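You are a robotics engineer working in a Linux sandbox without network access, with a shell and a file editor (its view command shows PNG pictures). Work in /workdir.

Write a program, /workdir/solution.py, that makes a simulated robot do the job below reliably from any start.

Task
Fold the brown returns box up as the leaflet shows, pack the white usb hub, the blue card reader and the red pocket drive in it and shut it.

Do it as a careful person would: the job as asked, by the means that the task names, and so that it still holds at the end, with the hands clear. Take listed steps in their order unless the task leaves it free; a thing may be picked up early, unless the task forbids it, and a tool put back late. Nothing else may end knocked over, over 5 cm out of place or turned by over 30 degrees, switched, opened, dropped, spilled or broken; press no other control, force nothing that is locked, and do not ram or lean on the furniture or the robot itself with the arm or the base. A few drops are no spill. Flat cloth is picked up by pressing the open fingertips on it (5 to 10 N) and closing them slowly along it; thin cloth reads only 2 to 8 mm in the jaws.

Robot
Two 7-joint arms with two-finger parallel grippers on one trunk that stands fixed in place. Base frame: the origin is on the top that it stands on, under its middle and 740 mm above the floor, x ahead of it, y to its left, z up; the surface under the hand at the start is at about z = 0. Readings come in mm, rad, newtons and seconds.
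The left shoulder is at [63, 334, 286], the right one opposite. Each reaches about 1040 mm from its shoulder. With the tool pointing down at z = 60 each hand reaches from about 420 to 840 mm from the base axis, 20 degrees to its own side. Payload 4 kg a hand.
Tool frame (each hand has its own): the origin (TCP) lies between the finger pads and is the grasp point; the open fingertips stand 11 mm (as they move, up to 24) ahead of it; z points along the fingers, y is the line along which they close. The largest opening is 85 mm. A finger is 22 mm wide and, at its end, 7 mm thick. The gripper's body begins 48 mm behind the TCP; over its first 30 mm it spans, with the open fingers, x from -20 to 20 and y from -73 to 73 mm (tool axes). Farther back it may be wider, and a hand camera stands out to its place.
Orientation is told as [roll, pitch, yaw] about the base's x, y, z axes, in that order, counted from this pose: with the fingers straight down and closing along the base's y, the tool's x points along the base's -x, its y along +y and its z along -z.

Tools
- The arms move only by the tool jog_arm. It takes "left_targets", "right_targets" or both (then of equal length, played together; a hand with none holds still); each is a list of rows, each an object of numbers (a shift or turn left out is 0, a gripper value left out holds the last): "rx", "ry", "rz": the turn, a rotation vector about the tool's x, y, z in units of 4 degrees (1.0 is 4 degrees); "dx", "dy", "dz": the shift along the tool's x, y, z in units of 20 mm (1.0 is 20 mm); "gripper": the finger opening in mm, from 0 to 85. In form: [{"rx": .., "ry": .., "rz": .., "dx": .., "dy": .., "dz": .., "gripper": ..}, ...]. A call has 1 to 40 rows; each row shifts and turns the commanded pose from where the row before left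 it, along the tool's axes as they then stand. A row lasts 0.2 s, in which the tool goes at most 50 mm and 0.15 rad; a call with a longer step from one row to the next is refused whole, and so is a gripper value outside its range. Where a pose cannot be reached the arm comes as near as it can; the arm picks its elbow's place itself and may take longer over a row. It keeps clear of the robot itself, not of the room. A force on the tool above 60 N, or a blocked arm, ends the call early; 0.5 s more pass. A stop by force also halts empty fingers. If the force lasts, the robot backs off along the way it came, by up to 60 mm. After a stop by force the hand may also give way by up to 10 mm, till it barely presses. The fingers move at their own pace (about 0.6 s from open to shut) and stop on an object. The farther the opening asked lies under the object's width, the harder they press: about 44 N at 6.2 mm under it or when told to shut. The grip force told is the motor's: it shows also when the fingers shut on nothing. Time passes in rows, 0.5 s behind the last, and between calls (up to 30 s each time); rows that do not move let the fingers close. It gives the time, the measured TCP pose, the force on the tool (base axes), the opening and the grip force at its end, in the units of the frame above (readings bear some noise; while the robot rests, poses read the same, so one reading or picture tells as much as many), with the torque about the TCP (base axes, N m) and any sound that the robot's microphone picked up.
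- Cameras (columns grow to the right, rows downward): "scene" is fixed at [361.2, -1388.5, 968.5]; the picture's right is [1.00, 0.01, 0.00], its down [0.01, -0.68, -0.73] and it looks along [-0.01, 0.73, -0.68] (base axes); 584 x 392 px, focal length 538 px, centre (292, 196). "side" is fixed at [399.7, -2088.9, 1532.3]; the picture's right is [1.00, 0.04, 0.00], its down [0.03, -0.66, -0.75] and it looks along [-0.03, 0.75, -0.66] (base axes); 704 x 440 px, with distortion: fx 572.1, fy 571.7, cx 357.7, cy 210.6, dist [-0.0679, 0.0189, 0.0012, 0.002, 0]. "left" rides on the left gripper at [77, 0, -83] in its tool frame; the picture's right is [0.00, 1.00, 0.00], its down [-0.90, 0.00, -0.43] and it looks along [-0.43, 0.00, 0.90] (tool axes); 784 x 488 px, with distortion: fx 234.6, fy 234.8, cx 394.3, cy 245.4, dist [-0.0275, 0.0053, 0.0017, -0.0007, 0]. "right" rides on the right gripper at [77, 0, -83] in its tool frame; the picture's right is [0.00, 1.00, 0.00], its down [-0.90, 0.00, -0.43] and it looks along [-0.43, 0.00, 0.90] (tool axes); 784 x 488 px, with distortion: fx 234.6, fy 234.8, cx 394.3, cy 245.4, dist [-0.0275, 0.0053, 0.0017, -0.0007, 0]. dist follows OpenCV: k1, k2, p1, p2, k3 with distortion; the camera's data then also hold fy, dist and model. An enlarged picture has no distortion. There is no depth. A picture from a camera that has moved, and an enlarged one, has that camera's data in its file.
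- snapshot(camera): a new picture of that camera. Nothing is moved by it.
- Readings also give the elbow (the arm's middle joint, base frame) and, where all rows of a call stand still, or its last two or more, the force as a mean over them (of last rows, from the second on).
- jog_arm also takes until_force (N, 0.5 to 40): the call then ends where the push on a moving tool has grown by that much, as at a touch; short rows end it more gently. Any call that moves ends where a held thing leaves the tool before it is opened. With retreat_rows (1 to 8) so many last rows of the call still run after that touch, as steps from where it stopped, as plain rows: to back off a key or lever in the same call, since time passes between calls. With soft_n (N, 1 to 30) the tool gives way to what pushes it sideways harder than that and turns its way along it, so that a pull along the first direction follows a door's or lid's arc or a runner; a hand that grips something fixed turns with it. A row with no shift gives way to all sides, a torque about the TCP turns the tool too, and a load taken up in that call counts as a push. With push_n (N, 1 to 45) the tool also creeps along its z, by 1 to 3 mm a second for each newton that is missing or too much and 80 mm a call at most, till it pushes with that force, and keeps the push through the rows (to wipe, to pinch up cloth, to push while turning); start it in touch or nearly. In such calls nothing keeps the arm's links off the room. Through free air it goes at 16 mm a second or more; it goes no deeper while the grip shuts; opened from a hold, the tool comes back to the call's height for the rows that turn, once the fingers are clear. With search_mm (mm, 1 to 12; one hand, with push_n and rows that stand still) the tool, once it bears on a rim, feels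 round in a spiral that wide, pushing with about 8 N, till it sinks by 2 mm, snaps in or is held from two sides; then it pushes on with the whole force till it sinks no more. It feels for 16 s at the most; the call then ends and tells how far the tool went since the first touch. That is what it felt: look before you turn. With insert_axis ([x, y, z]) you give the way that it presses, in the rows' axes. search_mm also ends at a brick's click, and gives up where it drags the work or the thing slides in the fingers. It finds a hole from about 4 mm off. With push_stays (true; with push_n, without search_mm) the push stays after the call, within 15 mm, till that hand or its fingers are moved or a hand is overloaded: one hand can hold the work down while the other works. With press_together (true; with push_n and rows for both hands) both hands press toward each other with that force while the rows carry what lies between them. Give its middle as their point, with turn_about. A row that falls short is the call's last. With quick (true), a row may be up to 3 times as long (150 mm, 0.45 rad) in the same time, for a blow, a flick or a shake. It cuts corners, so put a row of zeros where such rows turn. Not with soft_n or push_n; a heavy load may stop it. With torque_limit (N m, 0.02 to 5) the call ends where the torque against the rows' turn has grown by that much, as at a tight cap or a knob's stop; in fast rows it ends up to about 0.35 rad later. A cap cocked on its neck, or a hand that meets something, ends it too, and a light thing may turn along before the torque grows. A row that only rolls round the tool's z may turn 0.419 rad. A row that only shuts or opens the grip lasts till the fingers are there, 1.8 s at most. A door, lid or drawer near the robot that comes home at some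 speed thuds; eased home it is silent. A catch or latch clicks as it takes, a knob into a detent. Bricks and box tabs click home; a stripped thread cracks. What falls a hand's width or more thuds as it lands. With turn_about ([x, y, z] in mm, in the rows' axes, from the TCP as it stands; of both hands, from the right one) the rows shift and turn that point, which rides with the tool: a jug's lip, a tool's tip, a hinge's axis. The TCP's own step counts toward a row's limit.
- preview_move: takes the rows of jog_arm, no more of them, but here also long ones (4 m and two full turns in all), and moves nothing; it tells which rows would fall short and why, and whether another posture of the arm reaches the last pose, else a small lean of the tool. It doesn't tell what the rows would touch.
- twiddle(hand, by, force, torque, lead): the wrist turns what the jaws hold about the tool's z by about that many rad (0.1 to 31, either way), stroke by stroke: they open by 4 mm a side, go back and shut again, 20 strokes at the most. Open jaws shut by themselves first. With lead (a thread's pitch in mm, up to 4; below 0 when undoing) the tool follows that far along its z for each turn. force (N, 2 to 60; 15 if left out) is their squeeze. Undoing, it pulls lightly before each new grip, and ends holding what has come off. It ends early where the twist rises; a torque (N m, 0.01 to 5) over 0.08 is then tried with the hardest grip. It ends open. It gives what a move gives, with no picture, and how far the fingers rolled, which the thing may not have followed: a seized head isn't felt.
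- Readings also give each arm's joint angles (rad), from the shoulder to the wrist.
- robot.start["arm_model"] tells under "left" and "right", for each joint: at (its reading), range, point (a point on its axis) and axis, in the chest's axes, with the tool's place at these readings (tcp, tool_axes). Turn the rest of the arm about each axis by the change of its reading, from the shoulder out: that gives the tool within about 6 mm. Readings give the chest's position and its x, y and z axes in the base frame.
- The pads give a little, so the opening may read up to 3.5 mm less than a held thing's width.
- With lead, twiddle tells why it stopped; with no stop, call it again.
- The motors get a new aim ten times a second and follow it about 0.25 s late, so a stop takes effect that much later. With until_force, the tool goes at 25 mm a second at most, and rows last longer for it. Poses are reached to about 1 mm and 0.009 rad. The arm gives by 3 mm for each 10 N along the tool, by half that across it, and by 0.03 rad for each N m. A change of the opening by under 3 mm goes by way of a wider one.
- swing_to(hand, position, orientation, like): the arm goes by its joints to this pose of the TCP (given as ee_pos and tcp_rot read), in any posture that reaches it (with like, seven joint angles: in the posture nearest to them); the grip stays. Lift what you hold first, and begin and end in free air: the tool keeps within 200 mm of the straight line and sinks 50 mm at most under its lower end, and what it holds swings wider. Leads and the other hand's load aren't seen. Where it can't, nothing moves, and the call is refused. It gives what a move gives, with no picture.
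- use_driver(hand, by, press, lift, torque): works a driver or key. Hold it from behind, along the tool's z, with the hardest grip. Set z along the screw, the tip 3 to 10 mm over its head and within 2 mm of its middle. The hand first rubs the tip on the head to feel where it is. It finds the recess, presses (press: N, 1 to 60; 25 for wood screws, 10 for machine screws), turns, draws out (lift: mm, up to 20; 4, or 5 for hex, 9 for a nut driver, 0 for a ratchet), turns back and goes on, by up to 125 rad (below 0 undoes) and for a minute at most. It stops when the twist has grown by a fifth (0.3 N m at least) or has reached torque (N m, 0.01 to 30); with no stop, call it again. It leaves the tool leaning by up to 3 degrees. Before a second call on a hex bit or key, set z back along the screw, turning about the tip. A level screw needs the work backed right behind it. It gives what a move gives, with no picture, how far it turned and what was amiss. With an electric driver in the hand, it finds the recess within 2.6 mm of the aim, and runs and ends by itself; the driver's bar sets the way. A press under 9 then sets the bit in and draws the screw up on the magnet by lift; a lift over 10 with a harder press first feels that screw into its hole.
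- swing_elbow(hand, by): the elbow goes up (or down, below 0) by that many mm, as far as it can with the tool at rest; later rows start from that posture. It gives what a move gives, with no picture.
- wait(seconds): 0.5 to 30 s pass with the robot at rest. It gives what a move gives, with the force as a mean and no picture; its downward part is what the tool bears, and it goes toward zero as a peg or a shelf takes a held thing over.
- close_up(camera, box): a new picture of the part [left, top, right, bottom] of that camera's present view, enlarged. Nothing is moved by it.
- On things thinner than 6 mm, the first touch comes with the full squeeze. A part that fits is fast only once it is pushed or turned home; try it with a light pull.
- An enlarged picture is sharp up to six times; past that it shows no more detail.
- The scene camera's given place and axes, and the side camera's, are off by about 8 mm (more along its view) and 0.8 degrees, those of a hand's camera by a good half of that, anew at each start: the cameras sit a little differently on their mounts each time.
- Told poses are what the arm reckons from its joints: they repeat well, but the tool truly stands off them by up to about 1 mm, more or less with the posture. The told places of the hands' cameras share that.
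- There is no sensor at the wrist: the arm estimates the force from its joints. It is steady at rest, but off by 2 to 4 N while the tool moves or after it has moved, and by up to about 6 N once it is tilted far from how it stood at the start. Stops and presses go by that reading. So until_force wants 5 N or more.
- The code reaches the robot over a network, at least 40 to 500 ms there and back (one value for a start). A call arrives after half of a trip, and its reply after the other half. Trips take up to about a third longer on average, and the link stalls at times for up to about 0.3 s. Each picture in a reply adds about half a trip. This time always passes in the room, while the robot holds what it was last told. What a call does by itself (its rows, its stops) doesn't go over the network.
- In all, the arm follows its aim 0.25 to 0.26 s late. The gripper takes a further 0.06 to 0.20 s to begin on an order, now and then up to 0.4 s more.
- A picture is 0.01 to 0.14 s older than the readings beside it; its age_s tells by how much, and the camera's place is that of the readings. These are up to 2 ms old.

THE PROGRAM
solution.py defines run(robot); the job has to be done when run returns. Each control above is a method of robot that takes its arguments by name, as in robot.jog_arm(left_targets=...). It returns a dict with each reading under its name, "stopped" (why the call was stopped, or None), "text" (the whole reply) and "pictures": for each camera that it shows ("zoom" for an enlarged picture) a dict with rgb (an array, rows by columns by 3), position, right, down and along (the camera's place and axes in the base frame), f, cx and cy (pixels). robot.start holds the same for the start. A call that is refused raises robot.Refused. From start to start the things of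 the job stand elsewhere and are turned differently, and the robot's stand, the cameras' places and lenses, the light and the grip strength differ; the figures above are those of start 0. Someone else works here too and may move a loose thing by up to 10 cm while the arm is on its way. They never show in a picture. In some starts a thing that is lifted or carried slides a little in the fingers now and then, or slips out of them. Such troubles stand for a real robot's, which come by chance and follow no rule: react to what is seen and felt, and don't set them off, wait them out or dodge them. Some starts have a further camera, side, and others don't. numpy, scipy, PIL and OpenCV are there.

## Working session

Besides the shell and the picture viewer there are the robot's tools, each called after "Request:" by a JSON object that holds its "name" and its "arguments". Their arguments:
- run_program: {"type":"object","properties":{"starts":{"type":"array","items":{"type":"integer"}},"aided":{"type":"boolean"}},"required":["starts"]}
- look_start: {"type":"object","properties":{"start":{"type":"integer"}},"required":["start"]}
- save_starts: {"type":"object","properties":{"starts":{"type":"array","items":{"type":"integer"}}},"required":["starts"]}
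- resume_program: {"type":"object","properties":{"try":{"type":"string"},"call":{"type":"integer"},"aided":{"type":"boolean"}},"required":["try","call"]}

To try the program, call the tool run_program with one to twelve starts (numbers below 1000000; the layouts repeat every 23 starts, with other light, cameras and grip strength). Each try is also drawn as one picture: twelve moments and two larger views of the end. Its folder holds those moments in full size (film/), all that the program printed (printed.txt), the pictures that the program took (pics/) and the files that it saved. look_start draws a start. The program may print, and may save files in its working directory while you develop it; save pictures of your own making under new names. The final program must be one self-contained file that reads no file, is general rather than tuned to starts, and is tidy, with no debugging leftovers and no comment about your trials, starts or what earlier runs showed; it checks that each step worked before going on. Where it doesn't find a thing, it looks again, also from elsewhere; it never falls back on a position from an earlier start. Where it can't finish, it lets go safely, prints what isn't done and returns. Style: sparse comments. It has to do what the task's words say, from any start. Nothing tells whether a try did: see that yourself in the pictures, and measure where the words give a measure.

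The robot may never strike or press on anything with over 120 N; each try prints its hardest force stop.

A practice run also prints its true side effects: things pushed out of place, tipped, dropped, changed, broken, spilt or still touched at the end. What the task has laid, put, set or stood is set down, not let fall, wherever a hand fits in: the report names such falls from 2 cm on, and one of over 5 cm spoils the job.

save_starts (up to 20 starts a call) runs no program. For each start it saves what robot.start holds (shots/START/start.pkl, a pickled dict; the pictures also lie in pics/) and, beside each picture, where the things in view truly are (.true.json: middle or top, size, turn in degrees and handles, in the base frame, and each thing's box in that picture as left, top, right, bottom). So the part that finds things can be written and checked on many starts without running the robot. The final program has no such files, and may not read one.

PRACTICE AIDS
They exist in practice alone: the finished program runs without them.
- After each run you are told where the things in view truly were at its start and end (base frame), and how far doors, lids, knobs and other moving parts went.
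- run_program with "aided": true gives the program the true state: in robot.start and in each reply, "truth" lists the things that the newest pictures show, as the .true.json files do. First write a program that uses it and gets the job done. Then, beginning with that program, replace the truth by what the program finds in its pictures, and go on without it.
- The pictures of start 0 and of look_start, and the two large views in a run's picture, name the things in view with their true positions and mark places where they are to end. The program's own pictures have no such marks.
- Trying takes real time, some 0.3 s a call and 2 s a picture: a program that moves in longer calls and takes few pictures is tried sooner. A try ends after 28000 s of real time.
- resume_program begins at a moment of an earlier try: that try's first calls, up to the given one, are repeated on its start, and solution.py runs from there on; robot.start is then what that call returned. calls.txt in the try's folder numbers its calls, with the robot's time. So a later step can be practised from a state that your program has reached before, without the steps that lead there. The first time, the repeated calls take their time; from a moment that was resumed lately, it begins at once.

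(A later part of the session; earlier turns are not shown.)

Request:
{"name": "run_program", "arguments": {"starts": [242,243,244,245,246,247,248,249,250,251,252,257], "aided": true}}

```text
start 242: the program ran to its end; ended at 1607 s after 590 calls; force stops 0; side effects: none; picture: runs/067_start242/film.png
truly, at the start (base frame, mm): brown returns box middle [231.0, -211.0, 2.0], turned 66.0 degrees; white usb hub middle [399.0, -570.0, 9.0], turned -82.0 degrees; brown returns box inside top [229.0, -210.0, 3.0], turned 66.0 degrees; blue card reader middle [526.0, -535.0, 9.0], turned 47.0 degrees; red pocket drive middle [477.0, -322.0, 8.0], turned -141.0 degrees; box leaflet middle [464.0, -42.0, 133.0], turned -44.0 degrees; brown returns box right side middle [281.0, -99.0, 2.0], turned to 0.0 degrees (shut 90.0, open 0.0); brown returns box right front ear middle [379.0, -142.0, 2.0], turned to -0.0 degrees (shut 90.0, open 0.0); brown returns box right back ear middle [182.0, -55.0, 2.0], turned to 0.0 degrees (shut 90.0, open 0.0); brown returns box front wall middle [330.0, -255.0, 2.0], turned to -0.0 degrees (shut 90.0, open 0.0); brown returns box wall top middle [357.0, -267.0, 2.0], turned to -0.0 degrees (shut 90.0, open 0.0); brown returns box inner wall middle [384.0, -279.0, 2.0], turned to -0.0 degrees (shut 90.0, open 0.0); brown returns box back wall middle [132.0, -167.0, 2.0], turned to -0.0 degrees (shut 90.0, open 0.0); brown returns box right lid wing middle [80.0, -21.0, 2.0], turned to 0.0 degrees (shut 90.0, open 0.0); brown returns box left front ear middle [279.0, -367.0, 2.0], turned to -0.0 degrees (shut 90.0, open 0.0); brown returns box lid middle [38.0, -125.0, 2.0], turned to 0.0 degrees (shut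 90.0, open 0.0)
truly, at the end (base frame, mm): brown returns box middle [374.0, -317.0, 2.0], turned -174.0 degrees; white usb hub middle [379.0, -365.0, 12.0], turned -173.0 degrees; brown returns box inside top [375.0, -319.0, 3.0], turned -174.0 degrees; blue card reader middle [325.0, -312.0, 12.0], turned 6.0 degrees; red pocket drive middle [404.0, -303.0, 11.0], turned 5.0 degrees; brown returns box wall top middle [366.0, -239.0, 55.0], turned to 82.0 degrees (shut 90.0, open 0.0); brown returns box lid middle [375.0, -324.0, 51.0], turned to 94.7 degrees (shut 90.0, open 0.0); brown returns box inner wall middle [366.0, -243.0, 29.0], turned to 97.1 degrees (shut 90.0, open 0.0); brown returns box front wall middle [365.0, -235.0, 28.0], turned to 89.5 degrees (shut 90.0, open 0.0); brown returns box lid flap middle [367.0, -247.0, 26.0], turned to 85.1 degrees (shut 90.0, open 0.0); brown returns box right front ear middle [299.0, -246.0, 28.0], turned to 89.6 degrees (shut 90.0, open 0.0); brown returns box left lid wing middle [467.0, -311.0, 31.0], turned to 89.3 degrees (shut 90.0, open 0.0); brown returns box left side middle [470.0, -306.0, 28.0], turned to 89.7 degrees (shut 90.0, open 0.0); brown returns box right lid wing middle [283.0, -332.0, 31.0], turned to 89.3 degrees (shut 90.0, open 0.0); brown returns box right side middle [278.0, -327.0, 28.0], turned to 89.7 degrees (shut 90.0, open 0.0); brown returns box back wall middle [383.0, -399.0, 28.0], turned to 87.8 degrees (shut 90.0, open 0.0)
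truly, parts that move: brown returns box right side turns from 90 (shut) to 0 (open) degrees: 0 at the start, 0 to 142.8 on the way, 89.7 at the end; brown returns box right front ear turns from 90 (shut) to 0 (open) degrees: -0 at the start, -18.6 to 145.1 on the way, 89.6 at the end; brown returns box right back ear turns from 90 (shut) to 0 (open) degrees: 0 at the start, -18.6 to 144.4 on the way, 89.5 at the end; brown returns box front wall turns from 90 (shut) to 0 (open) degrees: -0 at the start, -0.1 to 91.5 on the way, 89.5 at the end; brown returns box wall top turns from 90 (shut) to 0 (open) degrees: -0 at the start, -0.1 to 97.6 on the way, 82 at the end; brown returns box inner wall turns from 90 (shut) to 0 (open) degrees: -0 at the start, -0.1 to 108.6 on the way, 97.1 at the end; brown returns box back wall turns from 90 (shut) to 0 (open) degrees: -0 at the start, -0.6 to 90.5 on the way, 87.8 at the end; brown returns box right lid wing turns from 90 (shut) to 0 (open) degrees: 0 at the start, 0 to 151.6 on the way, 89.3 at the end
 t1476 r2556   glance l err[1.4 -5.3 1.2] held err[-1.0 1.0 0.9] (142, 3)
#541 t1476 r2558   glance r err[-0.7 2.0 0.8] held err[-1.0 1.0 0.9] (98, 9)
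#543 t1480 r2564   glance r err[-0.8 1.8 0.8] held err[-1.0 1.0 0.9] (95, 13)
#544 t1489 r2573     hooked r tip [ 0.3 17.5 82.1] F [ 1.  -0.4  0.3] op 40.5 
#545 t1492 r2576     (-105, 108) l tip [  -2.5 -114.   103.1] F [ 3.8  1.7 -2.3] op 0.0 
#546 t1496 r2580     (-64, 85) l tip [ -2.8 -73.   79.4] F [ 3.4  3.4 -1.1] op 0.0 
#547 t1497 r2581     (-62, 84) l tip [ -1.9 -71.1  79.3] F [ 4.3  3.8 -3.4] op 0.0 
#548 t1499 r2584     pressed r tip [ 0.3 17.2 67.3] F [1.3 0.7 3.4] op 40.1 
#549 t1501 r2587     (-62, 71) l tip [ -2.7 -72.3  66.1] F [ 3.5  3.5 -1.1] op 0.0 
#550 t1504 r2591     pressed r tip [-0.7 17.2 57. ] F [ 1.1 -2.1 15.7] op 40.9 
#551 t1506 r2595     (-100, 74) l tip [  -2.7 -109.7   69.5] F [ 2.6  3.  -3.4] op 0.0 
#553 t1511 r2604     shut r tip [-0.5 17.2 57. ] F [ 0.1 -1.6 14.2] op 40.9 
#562 t1533 r2636   look err[-0.7 1.2 0.9] (153, 0) back 83/88 lid 92/95 flap 86/85 ear-+ 83/90 | true (374 -317 -174.0) side-=90
#562 t1533 r2636 == step 13 lid place (368 -326 -172.6)
#562 t1533 r2636 team 35.0 right 3 [   4.9 -106.    48.6] [-2.9  5.3 -8. ]
#568 t1548 r2651   glance l err[1.7 -5.7 1.3] held err[-0.7 1.2 0.9] (147, 3)
#569 t1548 r2653   glance r err[-0.7 2.0 0.8] held err[-0.7 1.2 0.9] (107, 11)
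#571 t1552 r2658   glance r err[-0.8 2.0 0.7] held err[-0.7 1.2 0.9] (104, 7)
#572 t1561 r2668     hooked r tip [ 0.6 16.6 81.5] F [1.6 0.2 2.6] op 40.5 
#573 t1564 r2673     (-105, 108) l tip [  -2.3 -113.6  103.6] F [ 3.4  2.8 -1.7] op 0.0 
#574 t1568 r2677     (-64, 85) l tip [ -1.9 -72.8  79.1] F [ 3.2  2.7 -1.2] op 0.0 
#575 t1569 r2678     (-62, 84) l tip [ -2.4 -71.3  79.4] F [ 4.4  3.2 -0.8] op 0.0 
#576 t1571 r2681     pressed r tip [ 0.7 17.  68.3] F [1.3 0.2 1.3] op 40.5 
#577 t1573 r2684     (-62, 71) l tip [ -1.8 -72.2  65.5] F [ 3.7  2.5 -2.3] op 0.0 
#578 t1576 r2689     pressed r tip [ 0.1 17.2 56.9] F [ 3.6 -0.7 16. ] op 41.2 
#579 t1578 r2693     (-100, 74) l tip [  -1.3 -110.2   69.1] F [ 3.5  4.5 -1. ] op 0.0 
#581 t1583 r2701     shut r tip [ 0.  17.2 56.9] F [ 1.6 -1.9 14.2] op 40.9 
#583 t1592 r2716     drift 4.9 mm 0.0 deg over 90 mm 0 deg perform [-0.5  0.3 -0.2  2.1 -0.3  0.9 -0.9]
#590 t1607 r2739   look err[0.1 1.6 0.5] (114, 0) back 87/88 lid 103/95 flap 89/85 ear-+ 82/90 ear++ 82/90 | true (374 -317 -174.0) 
#590 t1607 r2739 DONE
#590 t1607 r2739 memory 241 cpu 237

start 243: the program ran to its end; ended at 1436 s after 576 calls; force stops 0; side effects: none; picture: runs/067_start243/film.png
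truly, at the start (base frame, mm): brown returns box middle [319.0, -398.0, 2.0], turned 78.0 degrees; white usb hub middle [673.0, -483.0, 9.0], turned -93.0 degrees; brown returns box inside top [317.0, -398.0, 3.0], turned 78.0 degrees; blue card reader middle [501.0, -615.0, 9.0], turned -121.0 degrees; red pocket drive middle [584.0, -369.0, 8.0], turned -52.0 degrees; box leaflet middle [414.0, -73.0, 133.0], turned -36.0 degrees; brown returns box left front ear middle [399.0, -541.0, 2.0], turned to -0.0 degrees (shut 90.0, open 0.0); brown returns box right front ear middle [449.0, -300.0, 2.0], turned to -0.0 degrees (shut 90.0, open 0.0); brown returns box right side middle [344.0, -278.0, 2.0], turned to 0.0 degrees (shut 90.0, open 0.0); brown returns box left side middle [293.0, -519.0, 2.0], turned to 0.0 degrees (shut 90.0, open 0.0); brown returns box front wall middle [425.0, -420.0, 2.0], turned to -0.0 degrees (shut 90.0, open 0.0); brown returns box wall top middle [454.0, -426.0, 2.0], turned to -0.0 degrees (shut 90.0, open 0.0); brown returns box inner wall middle [483.0, -432.0, 2.0], turned to -0.0 degrees (shut 90.0, open 0.0); brown returns box right back ear middle [238.0, -256.0, 2.0], turned to 0.0 degrees (shut 90.0, open 0.0); brown returns box left back ear middle [188.0, -497.0, 2.0], turned to 0.0 degrees (shut 90.0, open 0.0); brown returns box back wall middle [213.0, -376.0, 2.0], turned to -0.0 degrees (shut 90.0, open 0.0)
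truly, at the end (base frame, mm): brown returns box middle [311.0, -313.0, 2.0], turned -159.0 degrees; white usb hub middle [329.0, -360.0, 12.0], turned -159.0 degrees; brown returns box inside top [312.0, -314.0, 3.0], turned -159.0 degrees; blue card reader middle [268.0, -321.0, 12.0], turned -159.0 degrees; red pocket drive middle [344.0, -290.0, 11.0], turned 20.0 degrees; brown returns box wall top middle [283.0, -240.0, 55.0], turned to 83.4 degrees (shut 90.0, open 0.0); brown returns box lid middle [314.0, -319.0, 51.0], turned to 94.7 degrees (shut 90.0, open 0.0); brown returns box inner wall middle [284.0, -243.0, 29.0], turned to 95.7 degrees (shut 90.0, open 0.0); brown returns box front wall middle [281.0, -237.0, 28.0], turned to 89.5 degrees (shut 90.0, open 0.0); brown returns box lid flap middle [286.0, -247.0, 26.0], turned to 85.1 degrees (shut 90.0, open 0.0); brown returns box left front ear middle [345.0, -215.0, 28.0], turned to 89.6 degrees (shut 90.0, open 0.0); brown returns box left lid wing middle [398.0, -283.0, 31.0], turned to 90.4 degrees (shut 90.0, open 0.0); brown returns box left side middle [401.0, -277.0, 28.0], turned to 89.7 degrees (shut 90.0, open 0.0); brown returns box right lid wing middle [227.0, -351.0, 31.0], turned to 89.5 degrees (shut 90.0, open 0.0); brown returns box right side middle [221.0, -348.0, 28.0], turned to 89.7 degrees (shut 90.0, open 0.0); brown returns box back wall middle [342.0, -390.0, 28.0], turned to 87.8 degrees (shut 90.0, open 0.0)
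truly, parts that move: brown returns box left front ear turns from 90 (shut) to 0 (open) degrees: -0 at the start, -27.9 to 145.2 on the way, 89.6 at the end; brown returns box right front ear turns from 90 (shut) to 0 (open) degrees: -0 at the start, -27.4 to 144.9 on the way, 89.6 at the end; brown returns box right side turns from 90 (shut) to 0 (open) degrees: 0 at the start, 0 to 146 on the way, 89.7 at the end; brown returns box left side turns from 90 (shut) to 0 (open) degrees: 0 at the start, 0 to 146.6 on the way, 89.7 at the end; brown returns box front wall turns from 90 (shut) to 0 (open) degrees: -0 at the start, -0 to 91.4 on the way, 89.5 at the end; brown returns box wall top turns from 90 (shut) to 0 (open) degrees: -0 at the start, -0 to 98.2 on the way, 83.4 at the end; brown returns box inner wall turns from 90 (shut) to 0 (open) degrees: -0 at the start, -0 to 109.3 on the way, 95.7 at the end; brown returns box right back ear turns from 90 (shut) to 0 (open) degrees: 0 at the start, -27.4 to 145.4 on the way, 89.5 at the end
0.2] held err[0.3 2.4 -0.1] (98, 0)
#528 t1315 r2376   glance r err[-0.1 4.3 -0.6] held err[0.3 2.4 -0.1] (67, 0)
#530 t1318 r2380   glance r err[-0.1 4.4 -0.6] held err[0.3 2.4 -0.1] (68, 0)
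#531 t1327 r2389     hooked r tip [ 0.4 17.4 82.5] F [0.4 3.2 1.8] op 40.9 
#532 t1330 r2394     (-105, 108) l tip [  -1.5 -114.   102.3] F [ 1.6 -2.6  0.2] op 0.0 
#533 t1334 r2398     (-64, 85) l tip [ -2.  -73.9  79.3] F [ 0.3 -4.6  0.8] op 0.0 
#534 t1335 r2399     (-62, 84) l tip [ -2.  -71.6  78.9] F [ 1.1 -6.1  0.9] op 0.0 
#535 t1337 r2402     pressed r tip [ 0.3 18.  78.6] F [1.5 1.5 7.8] op 40.9 
#536 t1339 r2406     (-62, 71) l tip [ -3.  -71.   65.6] F [ 0.1 -5.6  1.1] op 0.0 
#537 t1341 r2409     pressed r tip [-0.9 18.7 69.1] F [ 1.8  1.2 13.2] op 40.9 
#538 t1344 r2413     (-100, 74) l tip [  -2.9 -108.6   69. ] F [ 1.3 -1.9 -0.1] op 0.0 
#540 t1348 r2419     shut r tip [-0.  16.6 57.1] F [ 0.8  0.6 13.6] op 40.9 
#542 t1357 r2429     drift 4.1 mm 0.2 deg over 90 mm 0 deg perform [-0.5  0.3 -0.2  2.2 -0.3  1.  -0.7]
#549 t1368 r2443   look err[0.0 1.0 0.6] (157, 0) back 84/88 lid 92/95 flap 86/85 ear-+ 82/90 ear++ 83/90 | true (311 -313 -159.0) ear++=90 ear-+=90 back=88 lid=95 flap=85
#549 t1368 r2443 == step 13 lid place (309 -316 -157.2)
#549 t1368 r2443 team 33.2 right 3 [   4.9 -106.    48.6] [-2.9  5.3 -8. ]
#554 t1381 r2456   glance l err[-2.0 1.0 0.5] held err[0.0 1.0 0.6] (117, 9)
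#555 t1381 r2458   glance r err[0.7 1.1 0.8] held err[0.0 1.0 0.6] (99, 17)
#557 t1384 r2463   glance r err[0.6 1.2 0.8] held err[0.0 1.0 0.6] (100, 10)
#558 t1393 r2472     hooked r tip [-0.4 16.5 81.8] F [1.1 0.6 0.4] op 40.0 
#559 t1396 r2476     (-105, 108) l tip [  -2.  -114.   103.2] F [ 1.2 -3.2  0.7] op 0.0 
#560 t1400 r2480     (-64, 85) l tip [ -2.8 -73.2  79.5] F [ 2.  -2.9  0.6] op 0.0 
#561 t1401 r2481     (-62, 84) l tip [ -2.4 -71.5  78.9] F [ 0.5 -3.2  0.8] op 0.0 
#562 t1403 r2483     pressed r tip [-0.3 16.9 65.9] F [ 0.9 -0.8  2.1] op 40.0 
#563 t1405 r2486     (-62, 71) l tip [ -1.4 -70.6  64.9] F [ 0.2 -2.9  1.4] op 0.0 
#564 t1407 r2490     pressed r tip [-0.6 17.3 56.9] F [ 0.6 -0.6 16. ] op 40.9 
#565 t1410 r2495     (-100, 74) l tip [  -3.1 -109.4   68.9] F [ 2.  -2.1 -0.3] op 0.0 
#567 t1414 r2503     shut r tip [-0.6 17.3 56.9] F [ 1.4 -0.6 15.7] op 40.9 
#576 t1436 r2536   look err[0.2 0.9 0.5] (149, 0) back 85/88 lid 91/95 flap 86/85 ear-+ 83/90 ear++ 83/90 | true (311 -313 -159.0) 
#576 t1436 r2536 DONE
#576 t1436 r2536 memory 241 cpu 219

start 244: the program ran to its end; ended at 3298 s after 1184 calls; force stops 0; side effects: none; picture: runs/067_start244/film.png
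truly, at the start (base frame, mm): brown returns box middle [171.0, 151.0, 2.0], turned -4.0 degrees; white usb hub middle [175.0, -224.0, 9.0], turned 137.0 degrees; brown returns box inside top [171.0, 153.0, 3.0], turned -4.0 degrees; blue card reader middle [194.0, -118.0, 9.0], turned -121.0 degrees; red pocket drive middle [42.0, -182.0, 8.0], turned 69.0 degrees; box leaflet middle [483.0, 110.0, 133.0], turned -87.0 degrees; brown returns box right side middle [294.0, 143.0, 2.0], turned to 0.0 degrees (shut 90.0, open 0.0); brown returns box right back ear middle [301.0, 250.0, 2.0], turned to 0.0 degrees (shut 90.0, open 0.0); brown returns box right front ear middle [286.0, 36.0, 2.0], turned to -0.0 degrees (shut 90.0, open 0.0); brown returns box right lid wing middle [297.0, 358.0, 2.0], turned to 0.0 degrees (shut 90.0, open 0.0); brown returns box back wall middle [178.0, 259.0, 2.0], turned to -0.0 degrees (shut 90.0, open 0.0); brown returns box front wall middle [164.0, 43.0, 2.0], turned to -0.0 degrees (shut 90.0, open 0.0); brown returns box wall top middle [162.0, 13.0, 2.0], turned to -0.0 degrees (shut 90.0, open 0.0); brown returns box inner wall middle [160.0, -16.0, 2.0], turned to -0.0 degrees (shut 90.0, open 0.0); brown returns box lid middle [185.0, 362.0, 2.0], turned to 0.0 degrees (shut 90.0, open 0.0)
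truly, at the end (base frame, mm): brown returns box middle [257.0, 419.0, 2.0], turned 0.0 degrees; white usb hub middle [260.0, 473.0, 12.0], turned 180.0 degrees; brown returns box inside top [257.0, 421.0, 3.0], turned 0.0 degrees; blue card reader middle [299.0, 413.0, 12.0], turned -180.0 degrees; red pocket drive middle [213.0, 413.0, 11.0], turned -1.0 degrees; brown returns box wall top middle [257.0, 341.0, 55.0], turned to 82.3 degrees (shut 90.0, open 0.0); brown returns box lid middle [257.0, 426.0, 51.0], turned to 94.7 degrees (shut 90.0, open 0.0); brown returns box inner wall middle [257.0, 344.0, 29.0], turned to 96.9 degrees (shut 90.0, open 0.0); brown returns box front wall middle [257.0, 337.0, 28.0], turned to 89.5 degrees (shut 90.0, open 0.0); brown returns box lid flap middle [257.0, 349.0, 26.0], turned to 85.1 degrees (shut 90.0, open 0.0); brown returns box right front ear middle [324.0, 340.0, 28.0], turned to 89.6 degrees (shut 90.0, open 0.0); brown returns box left front ear middle [189.0, 341.0, 28.0], turned to 89.6 degrees (shut 90.0, open 0.0); brown returns box right lid wing middle [349.0, 423.0, 31.0], turned to 90.1 degrees (shut 90.0, open 0.0); brown returns box left lid wing middle [165.0, 424.0, 31.0], turned to 89.6 degrees (shut 90.0, open 0.0); brown returns box right side middle [354.0, 418.0, 28.0], turned to 89.7 degrees (shut 90.0, open 0.0); brown returns box left side middle [161.0, 420.0, 28.0], turned to 89.7 degrees (shut 90.0, open 0.0)
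truly, parts that move: brown returns box right side turns from 90 (shut) to 0 (open) degrees: 0 at the start, 0 to 146.2 on the way, 89.7 at the end; brown returns box right back ear turns from 90 (shut) to 0 (open) degrees: 0 at the start, -27.9 to 146.8 on the way, 89.5 at the end; brown returns box right front ear turns from 90 (shut) to 0 (open) degrees: -0 at the start, -27.9 to 144.6 on the way, 89.6 at the end; brown returns box right lid wing turns from 90 (shut) to 0 (open) degrees: 0 at the start, 0 to 153.2 on the way, 90.1 at the end; brown returns box back wall turns from 90 (shut) to 0 (open) degrees: -0 at the start, -0.9 to 90.5 on the way, 87.8 at the end; brown returns box front wall turns from 90 (shut) to 0 (open) degrees: -0 at the start, -0 to 91.3 on the way, 89.5 at the end; brown returns box wall top turns from 90 (shut) to 0 (open) degrees: -0 at the start, -0.1 to 98.3 on the way, 82.3 at the end; brown returns box inner wall turns from 90 (shut) to 0 (open) degrees: -0 at the start, -0 to 109.5 on the way, 96.9 at the end
4585     clasp l tip [ -59.5 -533.3    6.4] F [-1.1 -1.5  0.1] op 42.1 
#1132 t3147 r4595   glance l err[1.9 1.4 -0.0] held err[1.9 1.1 -0.1] (71, 0)
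#1134 t3154 r4601     down 0 stopped in row 20 (left hand): the force l tip [43.2 -6.9  9.6] F [-0.9 -2.9 -0.3] op 42.1 
#1137 t3158 r4605   spot blue True err[1.8 1.4 0.5] (33, 0)
#1137 t3158 r4605 transfer white usb hub left [ 173.8 -223.3] [258.9 468.1]
#1142 t3175 r4616   spot white True err[3.7 -1.6 0.1] (38, 6)
#1143 t3177 r4618     drift 5.7 mm 0.8 deg over 64 mm 0 deg transfer [ 1.2  1.1 -0.1  0.9 -0.1  1.4 -0.5]
#1144 t3179 r4619     drift 5.7 mm 0.7 deg over 25 mm 0 deg pack [ 1.2  1.1 -0.1  0.9 -0.1  1.4 -0.5]
#1145 t3181 r4620     drift 5.5 mm 0.8 deg over 0 mm 0 deg grip [ 1.2  1.1 -0.1  0.9 -0.1  1.4 -0.5]
#1145 t3181 r4620     clasp l tip [ -84.8 -639.1    6.2] F [-0.6 -0.7  1.5] op 32.0 
#1149 t3191 r4632   glance l err[1.9 2.0 0.1] held err[1.9 1.1 -0.1] (57, 1)
#1151 t3198 r4640     down 0 stopped in row 20 (left hand): the force l tip [-1.6 52.5  9.4] F [-1.9 -0.5  0. ] op 32.0 
#1154 t3202 r4645   spot white True err[-1.7 -0.4 -0.1] (38, 6)
#1157 t3208 r4651   look err[2.3 0.7 -0.1] (215, 0) ear+- 83/90 | true (257 415 0.0) 
#1157 t3208 r4651 team 26.0 left 3 [   0.  -106.    49.5] [-0.   5.3 -8.5]
#1162 t3232 r4668   glance r err[0.1 -1.7 -0.0] held err[2.3 0.7 -0.1] (92, 1)
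#1163 t3232 r4670   glance l err[2.9 0.1 -0.0] held err[2.3 0.7 -0.1] (71, 0)
#1165 t3237 r4676   glance l err[3.0 0.4 0.8] held err[2.3 0.7 0.9] (70, 0)
#1166 t3247 r4690     hooked l tip [ 0.2 17.5 81.9] F [-2.1  0.9  0.3] op 39.8 
#1167 t3250 r4695     (-105, 108) r tip [   0.  -113.8  101.6] F [0.3 0.5 0.2] op 0.0 
#1168 t3254 r4701     (-64, 85) r tip [ -0.1 -73.4  78.6] F [ 0.4 -2.5  0.7] op 0.0 
#1169 t3255 r4703     (-62, 84) r tip [  0.1 -72.5  78.1] F [-0.3 -2.8  0.9] op 0.0 
#1170 t3257 r4708     pressed l tip [ 0.  17.5 77.9] F [ 0.3 -0.3  7.9] op 40.2 
#1171 t3259 r4713     (-62, 71) r tip [  0.6 -71.9  64.5] F [-0.2 -4.   1.6] op 0.0 
#1172 t3262 r4717     pressed l tip [ 0.3 17.6 68.8] F [-0.6  1.2 13.2] op 40.6 
#1173 t3264 r4721     (-100, 74) r tip [  -0.2 -108.3   67.5] F [ 0.1  2.5 -0.7] op 0.0 
#1175 t3270 r4728     shut l tip [-0.2 16.8 57. ] F [-1.7 -4.1 14.6] op 40.6 
#1184 t3297 r4760   look err[0.7 0.9 -0.2] (149, 0) back 90/88 lid 87/95 flap 85/85 ear+- 81/90 ear++ 83/90 | true (257 419 0.0) ear++=90 back=88 lid=95 ear-+=90 flap=85
#1184 t3297 r4760 DONE
#1184 t3297 r4760 memory 258 cpu 597

start 245: the program ran to its end; ended at 1367 s after 536 calls; force stops 0; side effects: none; picture: runs/067_start245/film.png
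truly, at the start (base frame, mm): brown returns box middle [272.0, -415.0, 2.0], turned 72.0 degrees; white usb hub middle [537.0, -613.0, 9.0], turned -160.0 degrees; brown returns box inside top [270.0, -414.0, 3.0], turned 72.0 degrees; blue card reader middle [559.0, -344.0, 9.0], turned 73.0 degrees; red pocket drive middle [622.0, -649.0, 8.0], turned 51.0 degrees; box leaflet middle [449.0, -57.0, 133.0], turned -39.0 degrees; brown returns box inner wall middle [431.0, -467.0, 2.0], turned to -0.0 degrees (shut 90.0, open 0.0); brown returns box left front ear middle [336.0, -565.0, 2.0], turned to -0.0 degrees (shut 90.0, open 0.0); brown returns box wall top middle [403.0, -458.0, 2.0], turned to -0.0 degrees (shut 90.0, open 0.0); brown returns box front wall middle [375.0, -449.0, 2.0], turned to -0.0 degrees (shut 90.0, open 0.0); brown returns box left side middle [234.0, -532.0, 2.0], turned to 0.0 degrees (shut 90.0, open 0.0); brown returns box right front ear middle [412.0, -331.0, 2.0], turned to -0.0 degrees (shut 90.0, open 0.0); brown returns box right side middle [310.0, -298.0, 2.0], turned to 0.0 degrees (shut 90.0, open 0.0); brown returns box right back ear middle [208.0, -265.0, 2.0], turned to 0.0 degrees (shut 90.0, open 0.0); brown returns box left back ear middle [131.0, -499.0, 2.0], turned to 0.0 degrees (shut 90.0, open 0.0); brown returns box back wall middle [169.0, -381.0, 2.0], turned to -0.0 degrees (shut 90.0, open 0.0)
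truly, at the end (base frame, mm): brown returns box middle [369.0, -326.0, 2.0], turned -174.0 degrees; white usb hub middle [371.0, -380.0, 12.0], turned -174.0 degrees; brown returns box inside top [369.0, -328.0, 3.0], turned -174.0 degrees; blue card reader middle [323.0, -326.0, 12.0], turned -173.0 degrees; red pocket drive middle [409.0, -316.0, 11.0], turned 5.0 degrees; brown returns box wall top middle [361.0, -248.0, 55.0], turned to 81.7 degrees (shut 90.0, open 0.0); brown returns box lid middle [370.0, -333.0, 51.0], turned to 94.7 degrees (shut 90.0, open 0.0); brown returns box inner wall middle [362.0, -252.0, 29.0], turned to 97.4 degrees (shut 90.0, open 0.0); brown returns box front wall middle [361.0, -245.0, 28.0], turned to 89.5 degrees (shut 90.0, open 0.0); brown returns box lid flap middle [362.0, -256.0, 26.0], turned to 85.1 degrees (shut 90.0, open 0.0); brown returns box left front ear middle [428.0, -241.0, 28.0], turned to 89.6 degrees (shut 90.0, open 0.0); brown returns box right front ear middle [294.0, -255.0, 28.0], turned to 89.6 degrees (shut 90.0, open 0.0); brown returns box left lid wing middle [461.0, -321.0, 31.0], turned to 90.1 degrees (shut 90.0, open 0.0); brown returns box left side middle [465.0, -316.0, 28.0], turned to 89.7 degrees (shut 90.0, open 0.0); brown returns box right lid wing middle [279.0, -340.0, 31.0], turned to 91.8 degrees (shut 90.0, open 0.0); brown returns box right side middle [273.0, -336.0, 28.0], turned to 89.7 degrees (shut 90.0, open 0.0)
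truly, parts that move: brown returns box inner wall turns from 90 (shut) to 0 (open) degrees: -0 at the start, -0.1 to 108.7 on the way, 97.4 at the end; brown returns box left front ear turns from 90 (shut) to 0 (open) degrees: -0 at the start, -15 to 145.3 on the way, 89.6 at the end; brown returns box wall top turns from 90 (shut) to 0 (open) degrees: -0 at the start, -0 to 97.7 on the way, 81.7 at the end; brown returns box front wall turns from 90 (shut) to 0 (open) degrees: -0 at the start, -0 to 92.1 on the way, 89.5 at the end; brown returns box left side turns from 90 (shut) to 0 (open) degrees: 0 at the start, 0 to 141.9 on the way, 89.7 at the end; brown returns box right front ear turns from 90 (shut) to 0 (open) degrees: -0 at the start, -27.3 to 144.7 on the way, 89.6 at the end; brown returns box right side turns from 90 (shut) to 0 (open) degrees: 0 at the start, 0 to 146 on the way, 89.7 at the end; brown returns box right back ear turns from 90 (shut) to 0 (open) degrees: 0 at the start, -27.3 to 146.7 on the way, 89.5 at the end
pped in row 20 (right hand): the forc r tip [-39.   -6.1   5.8] F [-0.4 -0.9  3. ] op 50.0 
#476 t1243 r2317   spot red True err[-1.1 -1.5 1.2] (45, 0)
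#476 t1243 r2317 transfer blue card reader right [ 667.4 -304.2] [ 323.4 -322.6]
#479 t1249 r2322   spot blue True err[1.2 -3.8 0.4] (39, 0)
#482 t1254 r2326     clasp r tip [-298.4   10.1    6.6] F [-2.7  1.3 -0.3] op 42.2 
#486 t1261 r2333   glance r err[1.4 -2.5 -0.4] held err[0.8 -2.0 -0.1] (52, 0)
#488 t1267 r2338     down 0 stopped in row 20 (right hand): the forc r tip [46.5 -5.7  9.8] F [-1.6  0.4  0.5] op 42.2 
#491 t1269 r2341   spot blue True err[1.0 0.1 -1.0] (16, 1)
#491 t1269 r2342 transfer white usb hub right [ 742.7 -493.8] [ 374.1 -375.7]
#494 t1276 r2347   spot white True err[-0.1 -2.1 0.3] (44, 0)
#497 t1280 r2350     clasp r tip [-354.4  206.9    2.6] F [-2.1 -1.   2. ] op 31.8 
#501 t1288 r2361   glance r err[1.1 -3.2 -0.0] held err[0.8 -2.0 -0.1] (71, 0)
#503 t1294 r2367     down 0 stopped in row 20 (right hand): the forc r tip [ 0.9 52.2  5.4] F [-0.3 -0.3  2.8] op 31.8 
#506 t1297 r2371   spot white True err[-2.6 -2.5 -0.2] (38, 1)
#509 t1301 r2376   look err[0.8 -1.4 -0.1] (195, 0) | true (368 -322 -174.0) 
#509 t1301 r2376 team 29.9 right 3 [   4.9 -106.    48.6] [-2.9  5.3 -8. ]
#514 t1313 r2386   glance l err[-1.4 4.4 -0.2] held err[0.8 -1.4 -0.1] (92, 1)
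#515 t1313 r2387   glance r err[0.2 -1.7 -0.1] held err[0.8 -1.4 -0.1] (100, 3)
#517 t1316 r2391   glance r err[0.3 -2.5 -0.1] held err[0.8 -0.4 -0.1] (100, 4)
#518 t1325 r2402     hooked r tip [ 0.4 17.6 82.5] F [-2.   4.4  2.5] op 40.0 
#519 t1328 r2406     (-105, 108) l tip [  -2.4 -115.6  103.4] F [ 0.3 -0.7  0.5] op 0.0 
#520 t1331 r2411     (-64, 85) l tip [ -1.7 -75.9  79.6] F [ 0.7 -2.9 -0.6] op 0.0 
#521 t1332 r2412     (-62, 84) l tip [ -1.9 -73.1  78. ] F [ 1.1 -4.3  0.1] op 0.0 
#522 t1334 r2415     pressed r tip [ 0.  17.6 79.1] F [-1.3  4.3  8.3] op 40.0 
#523 t1336 r2419     (-62, 71) l tip [ -2.6 -73.4  65.8] F [ 0.2 -4.1 -0.4] op 0.0 
#524 t1338 r2422     pressed r tip [-0.6 18.  69.6] F [-1.5  2.6 13.8] op 40.3 
#525 t1340 r2425     (-100, 74) l tip [  -1.6 -111.    69.1] F [ 0.2 -1.   0.3] op 0.0 
#527 t1345 r2430     shut r tip [-0.1 17.  57.2] F [-2.3  0.8 13.7] op 40.3 
#536 t1367 r2459   look err[0.2 -3.5 0.0] (112, 0) back 89/88 lid 104/95 flap 89/85 ear-+ 82/90 ear++ 82/90 | true (369 -326 -174.0) side+=90 ear++=90 ear-+=90 back=88 lid=95 flap=85
#536 t1367 r2459 DONE
#536 t1367 r2459 memory 240 cpu 217

start 246: the program ran to its end; ended at 1082 s after 393 calls; force stops 0; side effects: none; picture: runs/067_start246/film.png
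truly, at the start (base frame, mm): brown returns box middle [198.0, 122.0, 2.0], turned 11.0 degrees; white usb hub middle [61.0, -144.0, 9.0], turned 14.0 degrees; brown returns box inside top [198.0, 124.0, 3.0], turned 11.0 degrees; blue card reader middle [360.0, -198.0, 9.0], turned 121.0 degrees; red pocket drive middle [217.0, -118.0, 8.0], turned 17.0 degrees; box leaflet middle [458.0, 207.0, 133.0], turned -82.0 degrees; brown returns box right side middle [319.0, 146.0, 2.0], turned to 0.0 degrees (shut 90.0, open 0.0); brown returns box right front ear middle [340.0, 41.0, 2.0], turned to -0.0 degrees (shut 90.0, open 0.0); brown returns box right back ear middle [298.0, 252.0, 2.0], turned to 0.0 degrees (shut 90.0, open 0.0); brown returns box front wall middle [220.0, 16.0, 2.0], turned to -0.0 degrees (shut 90.0, open 0.0); brown returns box wall top middle [225.0, -13.0, 2.0], turned to -0.0 degrees (shut 90.0, open 0.0); brown returns box right lid wing middle [267.0, 355.0, 2.0], turned to 0.0 degrees (shut 90.0, open 0.0); brown returns box back wall middle [177.0, 228.0, 2.0], turned to -0.0 degrees (shut 90.0, open 0.0); brown returns box inner wall middle [231.0, -42.0, 2.0], turned to -0.0 degrees (shut 90.0, open 0.0)
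truly, at the end (base frame, mm): brown returns box middle [377.0, -182.0, 2.0], turned 46.0 degrees; white usb hub middle [-20.0, -189.0, 9.0], turned -91.0 degrees; brown returns box inside top [376.0, -181.0, 3.0], turned 46.0 degrees; blue card reader middle [317.0, -408.0, 9.0], turned 0.0 degrees; red pocket drive middle [559.0, -129.0, 8.0], turned 90.0 degrees; brown returns box inner wall middle [433.0, -237.0, 84.0], turned to 1.5 degrees (shut 90.0, open 0.0); brown returns box wall top middle [441.0, -244.0, 57.0], turned to 31.8 degrees (shut 90.0, open 0.0); brown returns box front wall middle [439.0, -242.0, 28.0], turned to 79.8 degrees (shut 90.0, open 0.0); brown returns box left front ear middle [365.0, -305.0, 41.0], turned to 91.6 degrees (shut 90.0, open 0.0); brown returns box right front ear middle [500.0, -167.0, 41.0], turned to 91.7 degrees (shut 90.0, open 0.0); brown returns box left side middle [296.0, -265.0, 19.0], turned to 41.4 degrees (shut 90.0, open 0.0); brown returns box right side middle [458.0, -99.0, 20.0], turned to 42.9 degrees (shut 90.0, open 0.0); brown returns box left back ear middle [251.0, -194.0, 41.0], turned to 84.7 degrees (shut 90.0, open 0.0); brown returns box right back ear middle [386.0, -57.0, 41.0], turned to 84.7 degrees (shut 90.0, open 0.0); brown returns box back wall middle [300.0, -106.0, 2.0], turned to -0.0 degrees (shut 90.0, open 0.0); brown returns box lid middle [226.0, -34.0, 2.0], turned to 0.0 degrees (shut 90.0, open 0.0)
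truly, parts that move: brown returns box right side turns from 90 (shut) to 0 (open) degrees: 0 at the start, 0 to 146 on the way, 42.9 at the end; brown returns box right front ear turns from 90 (shut) to 0 (open) degrees: -0 at the start, -27.4 to 156.6 on the way, 91.7 at the end; brown returns box right back ear turns from 90 (shut) to 0 (open) degrees: 0 at the start, -27.3 to 145.3 on the way, 84.7 at the end; brown returns box front wall turns from 90 (shut) to 0 (open) degrees: -0 at the start, -0.9 to 137 on the way, 79.8 at the end; brown returns box wall top turns from 90 (shut) to 0 (open) degrees: -0 at the start, -0.4 to 63.9 on the way, 31.8 at the end; brown returns box right lid wing turns from 90 (shut) to 0 (open) degrees: 0 at the start, 0 to 0.7 on the way, 0.7 at the end; brown returns box back wall turns from 90 (shut) to 0 (open) degrees: -0 at the start, -0.4 to 14.3 on the way, -0 at the end; brown returns box inner wall turns from 90 (shut) to 0 (open) degrees: -0 at the start, -0.3 to 13.8 on the way, 1.5 at the end
304 t800 r1753   glance r err[1.3 -1.2 -0.5] held err[1.2 0.2 -0.5] (74, 1)
#309 t808 r1763   glance r err[1.4 -1.3 -0.5] held err[1.2 0.2 -0.5] (74, 1)
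#319 t826 r1799     creased r tip [ -2.2 -75.2  53.7] F [-0.  -7.6  2.5] op 0.0 
#321 t836 r1815     eased r tip [  1.8 -49.3  72.4] F [ -2.3 -16.1   6.7] op 0.0 
#322 t840 r1824     rolled r tip [  4.6 -38.8  39.2] F [-4.2 24.3 45.8] op 0.0 
#325 t848 r1839     drift 12.8 mm 0.1 deg over 100 mm 1 deg leave [ 1.1  0.5 -0.1  1.9  0.1  0.7  1.2]
#333 t879 r1880   look err[-0.6 -0.7 -0.5] (237, 44) front 75/80 rim 38/32 inner 2/2 side- 86/41 side+ 83/43 | true (377 -182 46.0) side+=43 ear+-=92 front=80 rim=32 side-=41 ear--=92
#333 t879 r1880 == step 7 rim place (371 -180 44.8)
#333 t879 r1880 team 35.0 right 0 [  0.  200.   26.9] [  0.   0. -10.]
#337 t889 r1888   glance NO l held err[-0.6 -0.7 -0.5] (77, 49)
Trouble: the box is not where it was
#345 t918 r1924   look err[-0.6 1.8 -0.5] (242, 44) front 73/80 rim 41/32 side- 85/41 side+ 83/43 | true (377 -182 46.0) 
#345 t918 r1924 == step 7 rim place (371 -180 44.8)
#345 t918 r1924 team 35.0 right 0 [  0.  200.   26.9] [  0.   0. -10.]
#349 t930 r1936   glance NO l held err[-0.6 1.8 -0.5] (78, 39)
Trouble: the box is not where it was
#357 t959 r1981   look err[-0.6 2.1 -0.5] (242, 45) front 72/80 rim 41/32 side- 84/41 side+ 82/43 | true (377 -182 46.0) 
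#357 t959 r1981 == step 7 rim place (371 -180 44.8)
#357 t959 r1981 team 35.0 right 0 [  0.  200.   26.9] [  0.   0. -10.]
#361 t971 r1993   glance NO l held err[-0.6 2.1 -0.5] (78, 36)
Trouble: the box is not where it was
#369 t1000 r2046   look err[-0.9 2.0 -0.5] (238, 42) front 72/80 rim 42/32 side- 84/41 side+ 82/43 | true (377 -182 46.0) 
#369 t1000 r2046 == step 7 rim place (371 -180 44.8)
#369 t1000 r2046 team 35.0 right 0 [  0.  200.   26.9] [  0.   0. -10.]
#373 t1012 r2060   glance NO l held err[-0.9 2.0 -0.5] (78, 38)
Trouble: the box is not where it was
#381 t1041 r2098   look err[-0.9 2.0 -0.6] (243, 44) front 72/80 rim 42/32 side- 83/41 side+ 81/43 | true (377 -182 46.0) 
#381 t1041 r2098 == step 7 rim place (371 -180 44.8)
#381 t1041 r2098 team 35.0 right 0 [  0.  200.   26.9] [  0.   0. -10.]
#385 t1053 r2109   glance NO l held err[-0.9 2.0 -0.6] (79, 31)
Trouble: the box is not where it was
#393 t1082 r2146   look err[-0.6 2.3 -0.5] (244, 44) front 72/80 rim 42/32 side- 82/41 side+ 81/43 | true (377 -182 46.0) 
#393 t1082 r2146 FAILED the rim is not folded
#393 t1082 r2146 memory 247 cpu 295

start 247: the program ran to its end; ended at 1353 s after 537 calls; force stops 0; side effects: none; picture: runs/067_start247/film.png
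truly, at the start (base frame, mm): brown returns box middle [281.0, -450.0, 2.0], turned 29.0 degrees; white usb hub middle [635.0, -603.0, 9.0], turned -110.0 degrees; brown returns box inside top [280.0, -448.0, 3.0], turned 29.0 degrees; blue card reader middle [519.0, -591.0, 9.0], turned -140.0 degrees; red pocket drive middle [548.0, -334.0, 8.0], turned -156.0 degrees; box leaflet middle [392.0, -49.0, 133.0], turned -29.0 degrees; brown returns box right front ear middle [440.0, -484.0, 2.0], turned to -0.0 degrees (shut 90.0, open 0.0); brown returns box right side middle [389.0, -390.0, 2.0], turned to 0.0 degrees (shut 90.0, open 0.0); brown returns box front wall middle [333.0, -545.0, 2.0], turned to -0.0 degrees (shut 90.0, open 0.0); brown returns box wall top middle [348.0, -571.0, 2.0], turned to -0.0 degrees (shut 90.0, open 0.0); brown returns box inner wall middle [362.0, -596.0, 2.0], turned to -0.0 degrees (shut 90.0, open 0.0); brown returns box right lid wing middle [275.0, -208.0, 2.0], turned to 0.0 degrees (shut 90.0, open 0.0); brown returns box right back ear middle [336.0, -296.0, 2.0], turned to 0.0 degrees (shut 90.0, open 0.0); brown returns box back wall middle [228.0, -355.0, 2.0], turned to -0.0 degrees (shut 90.0, open 0.0); brown returns box left front ear middle [225.0, -603.0, 2.0], turned to -0.0 degrees (shut 90.0, open 0.0); brown returns box left side middle [173.0, -509.0, 2.0], turned to 0.0 degrees (shut 90.0, open 0.0)
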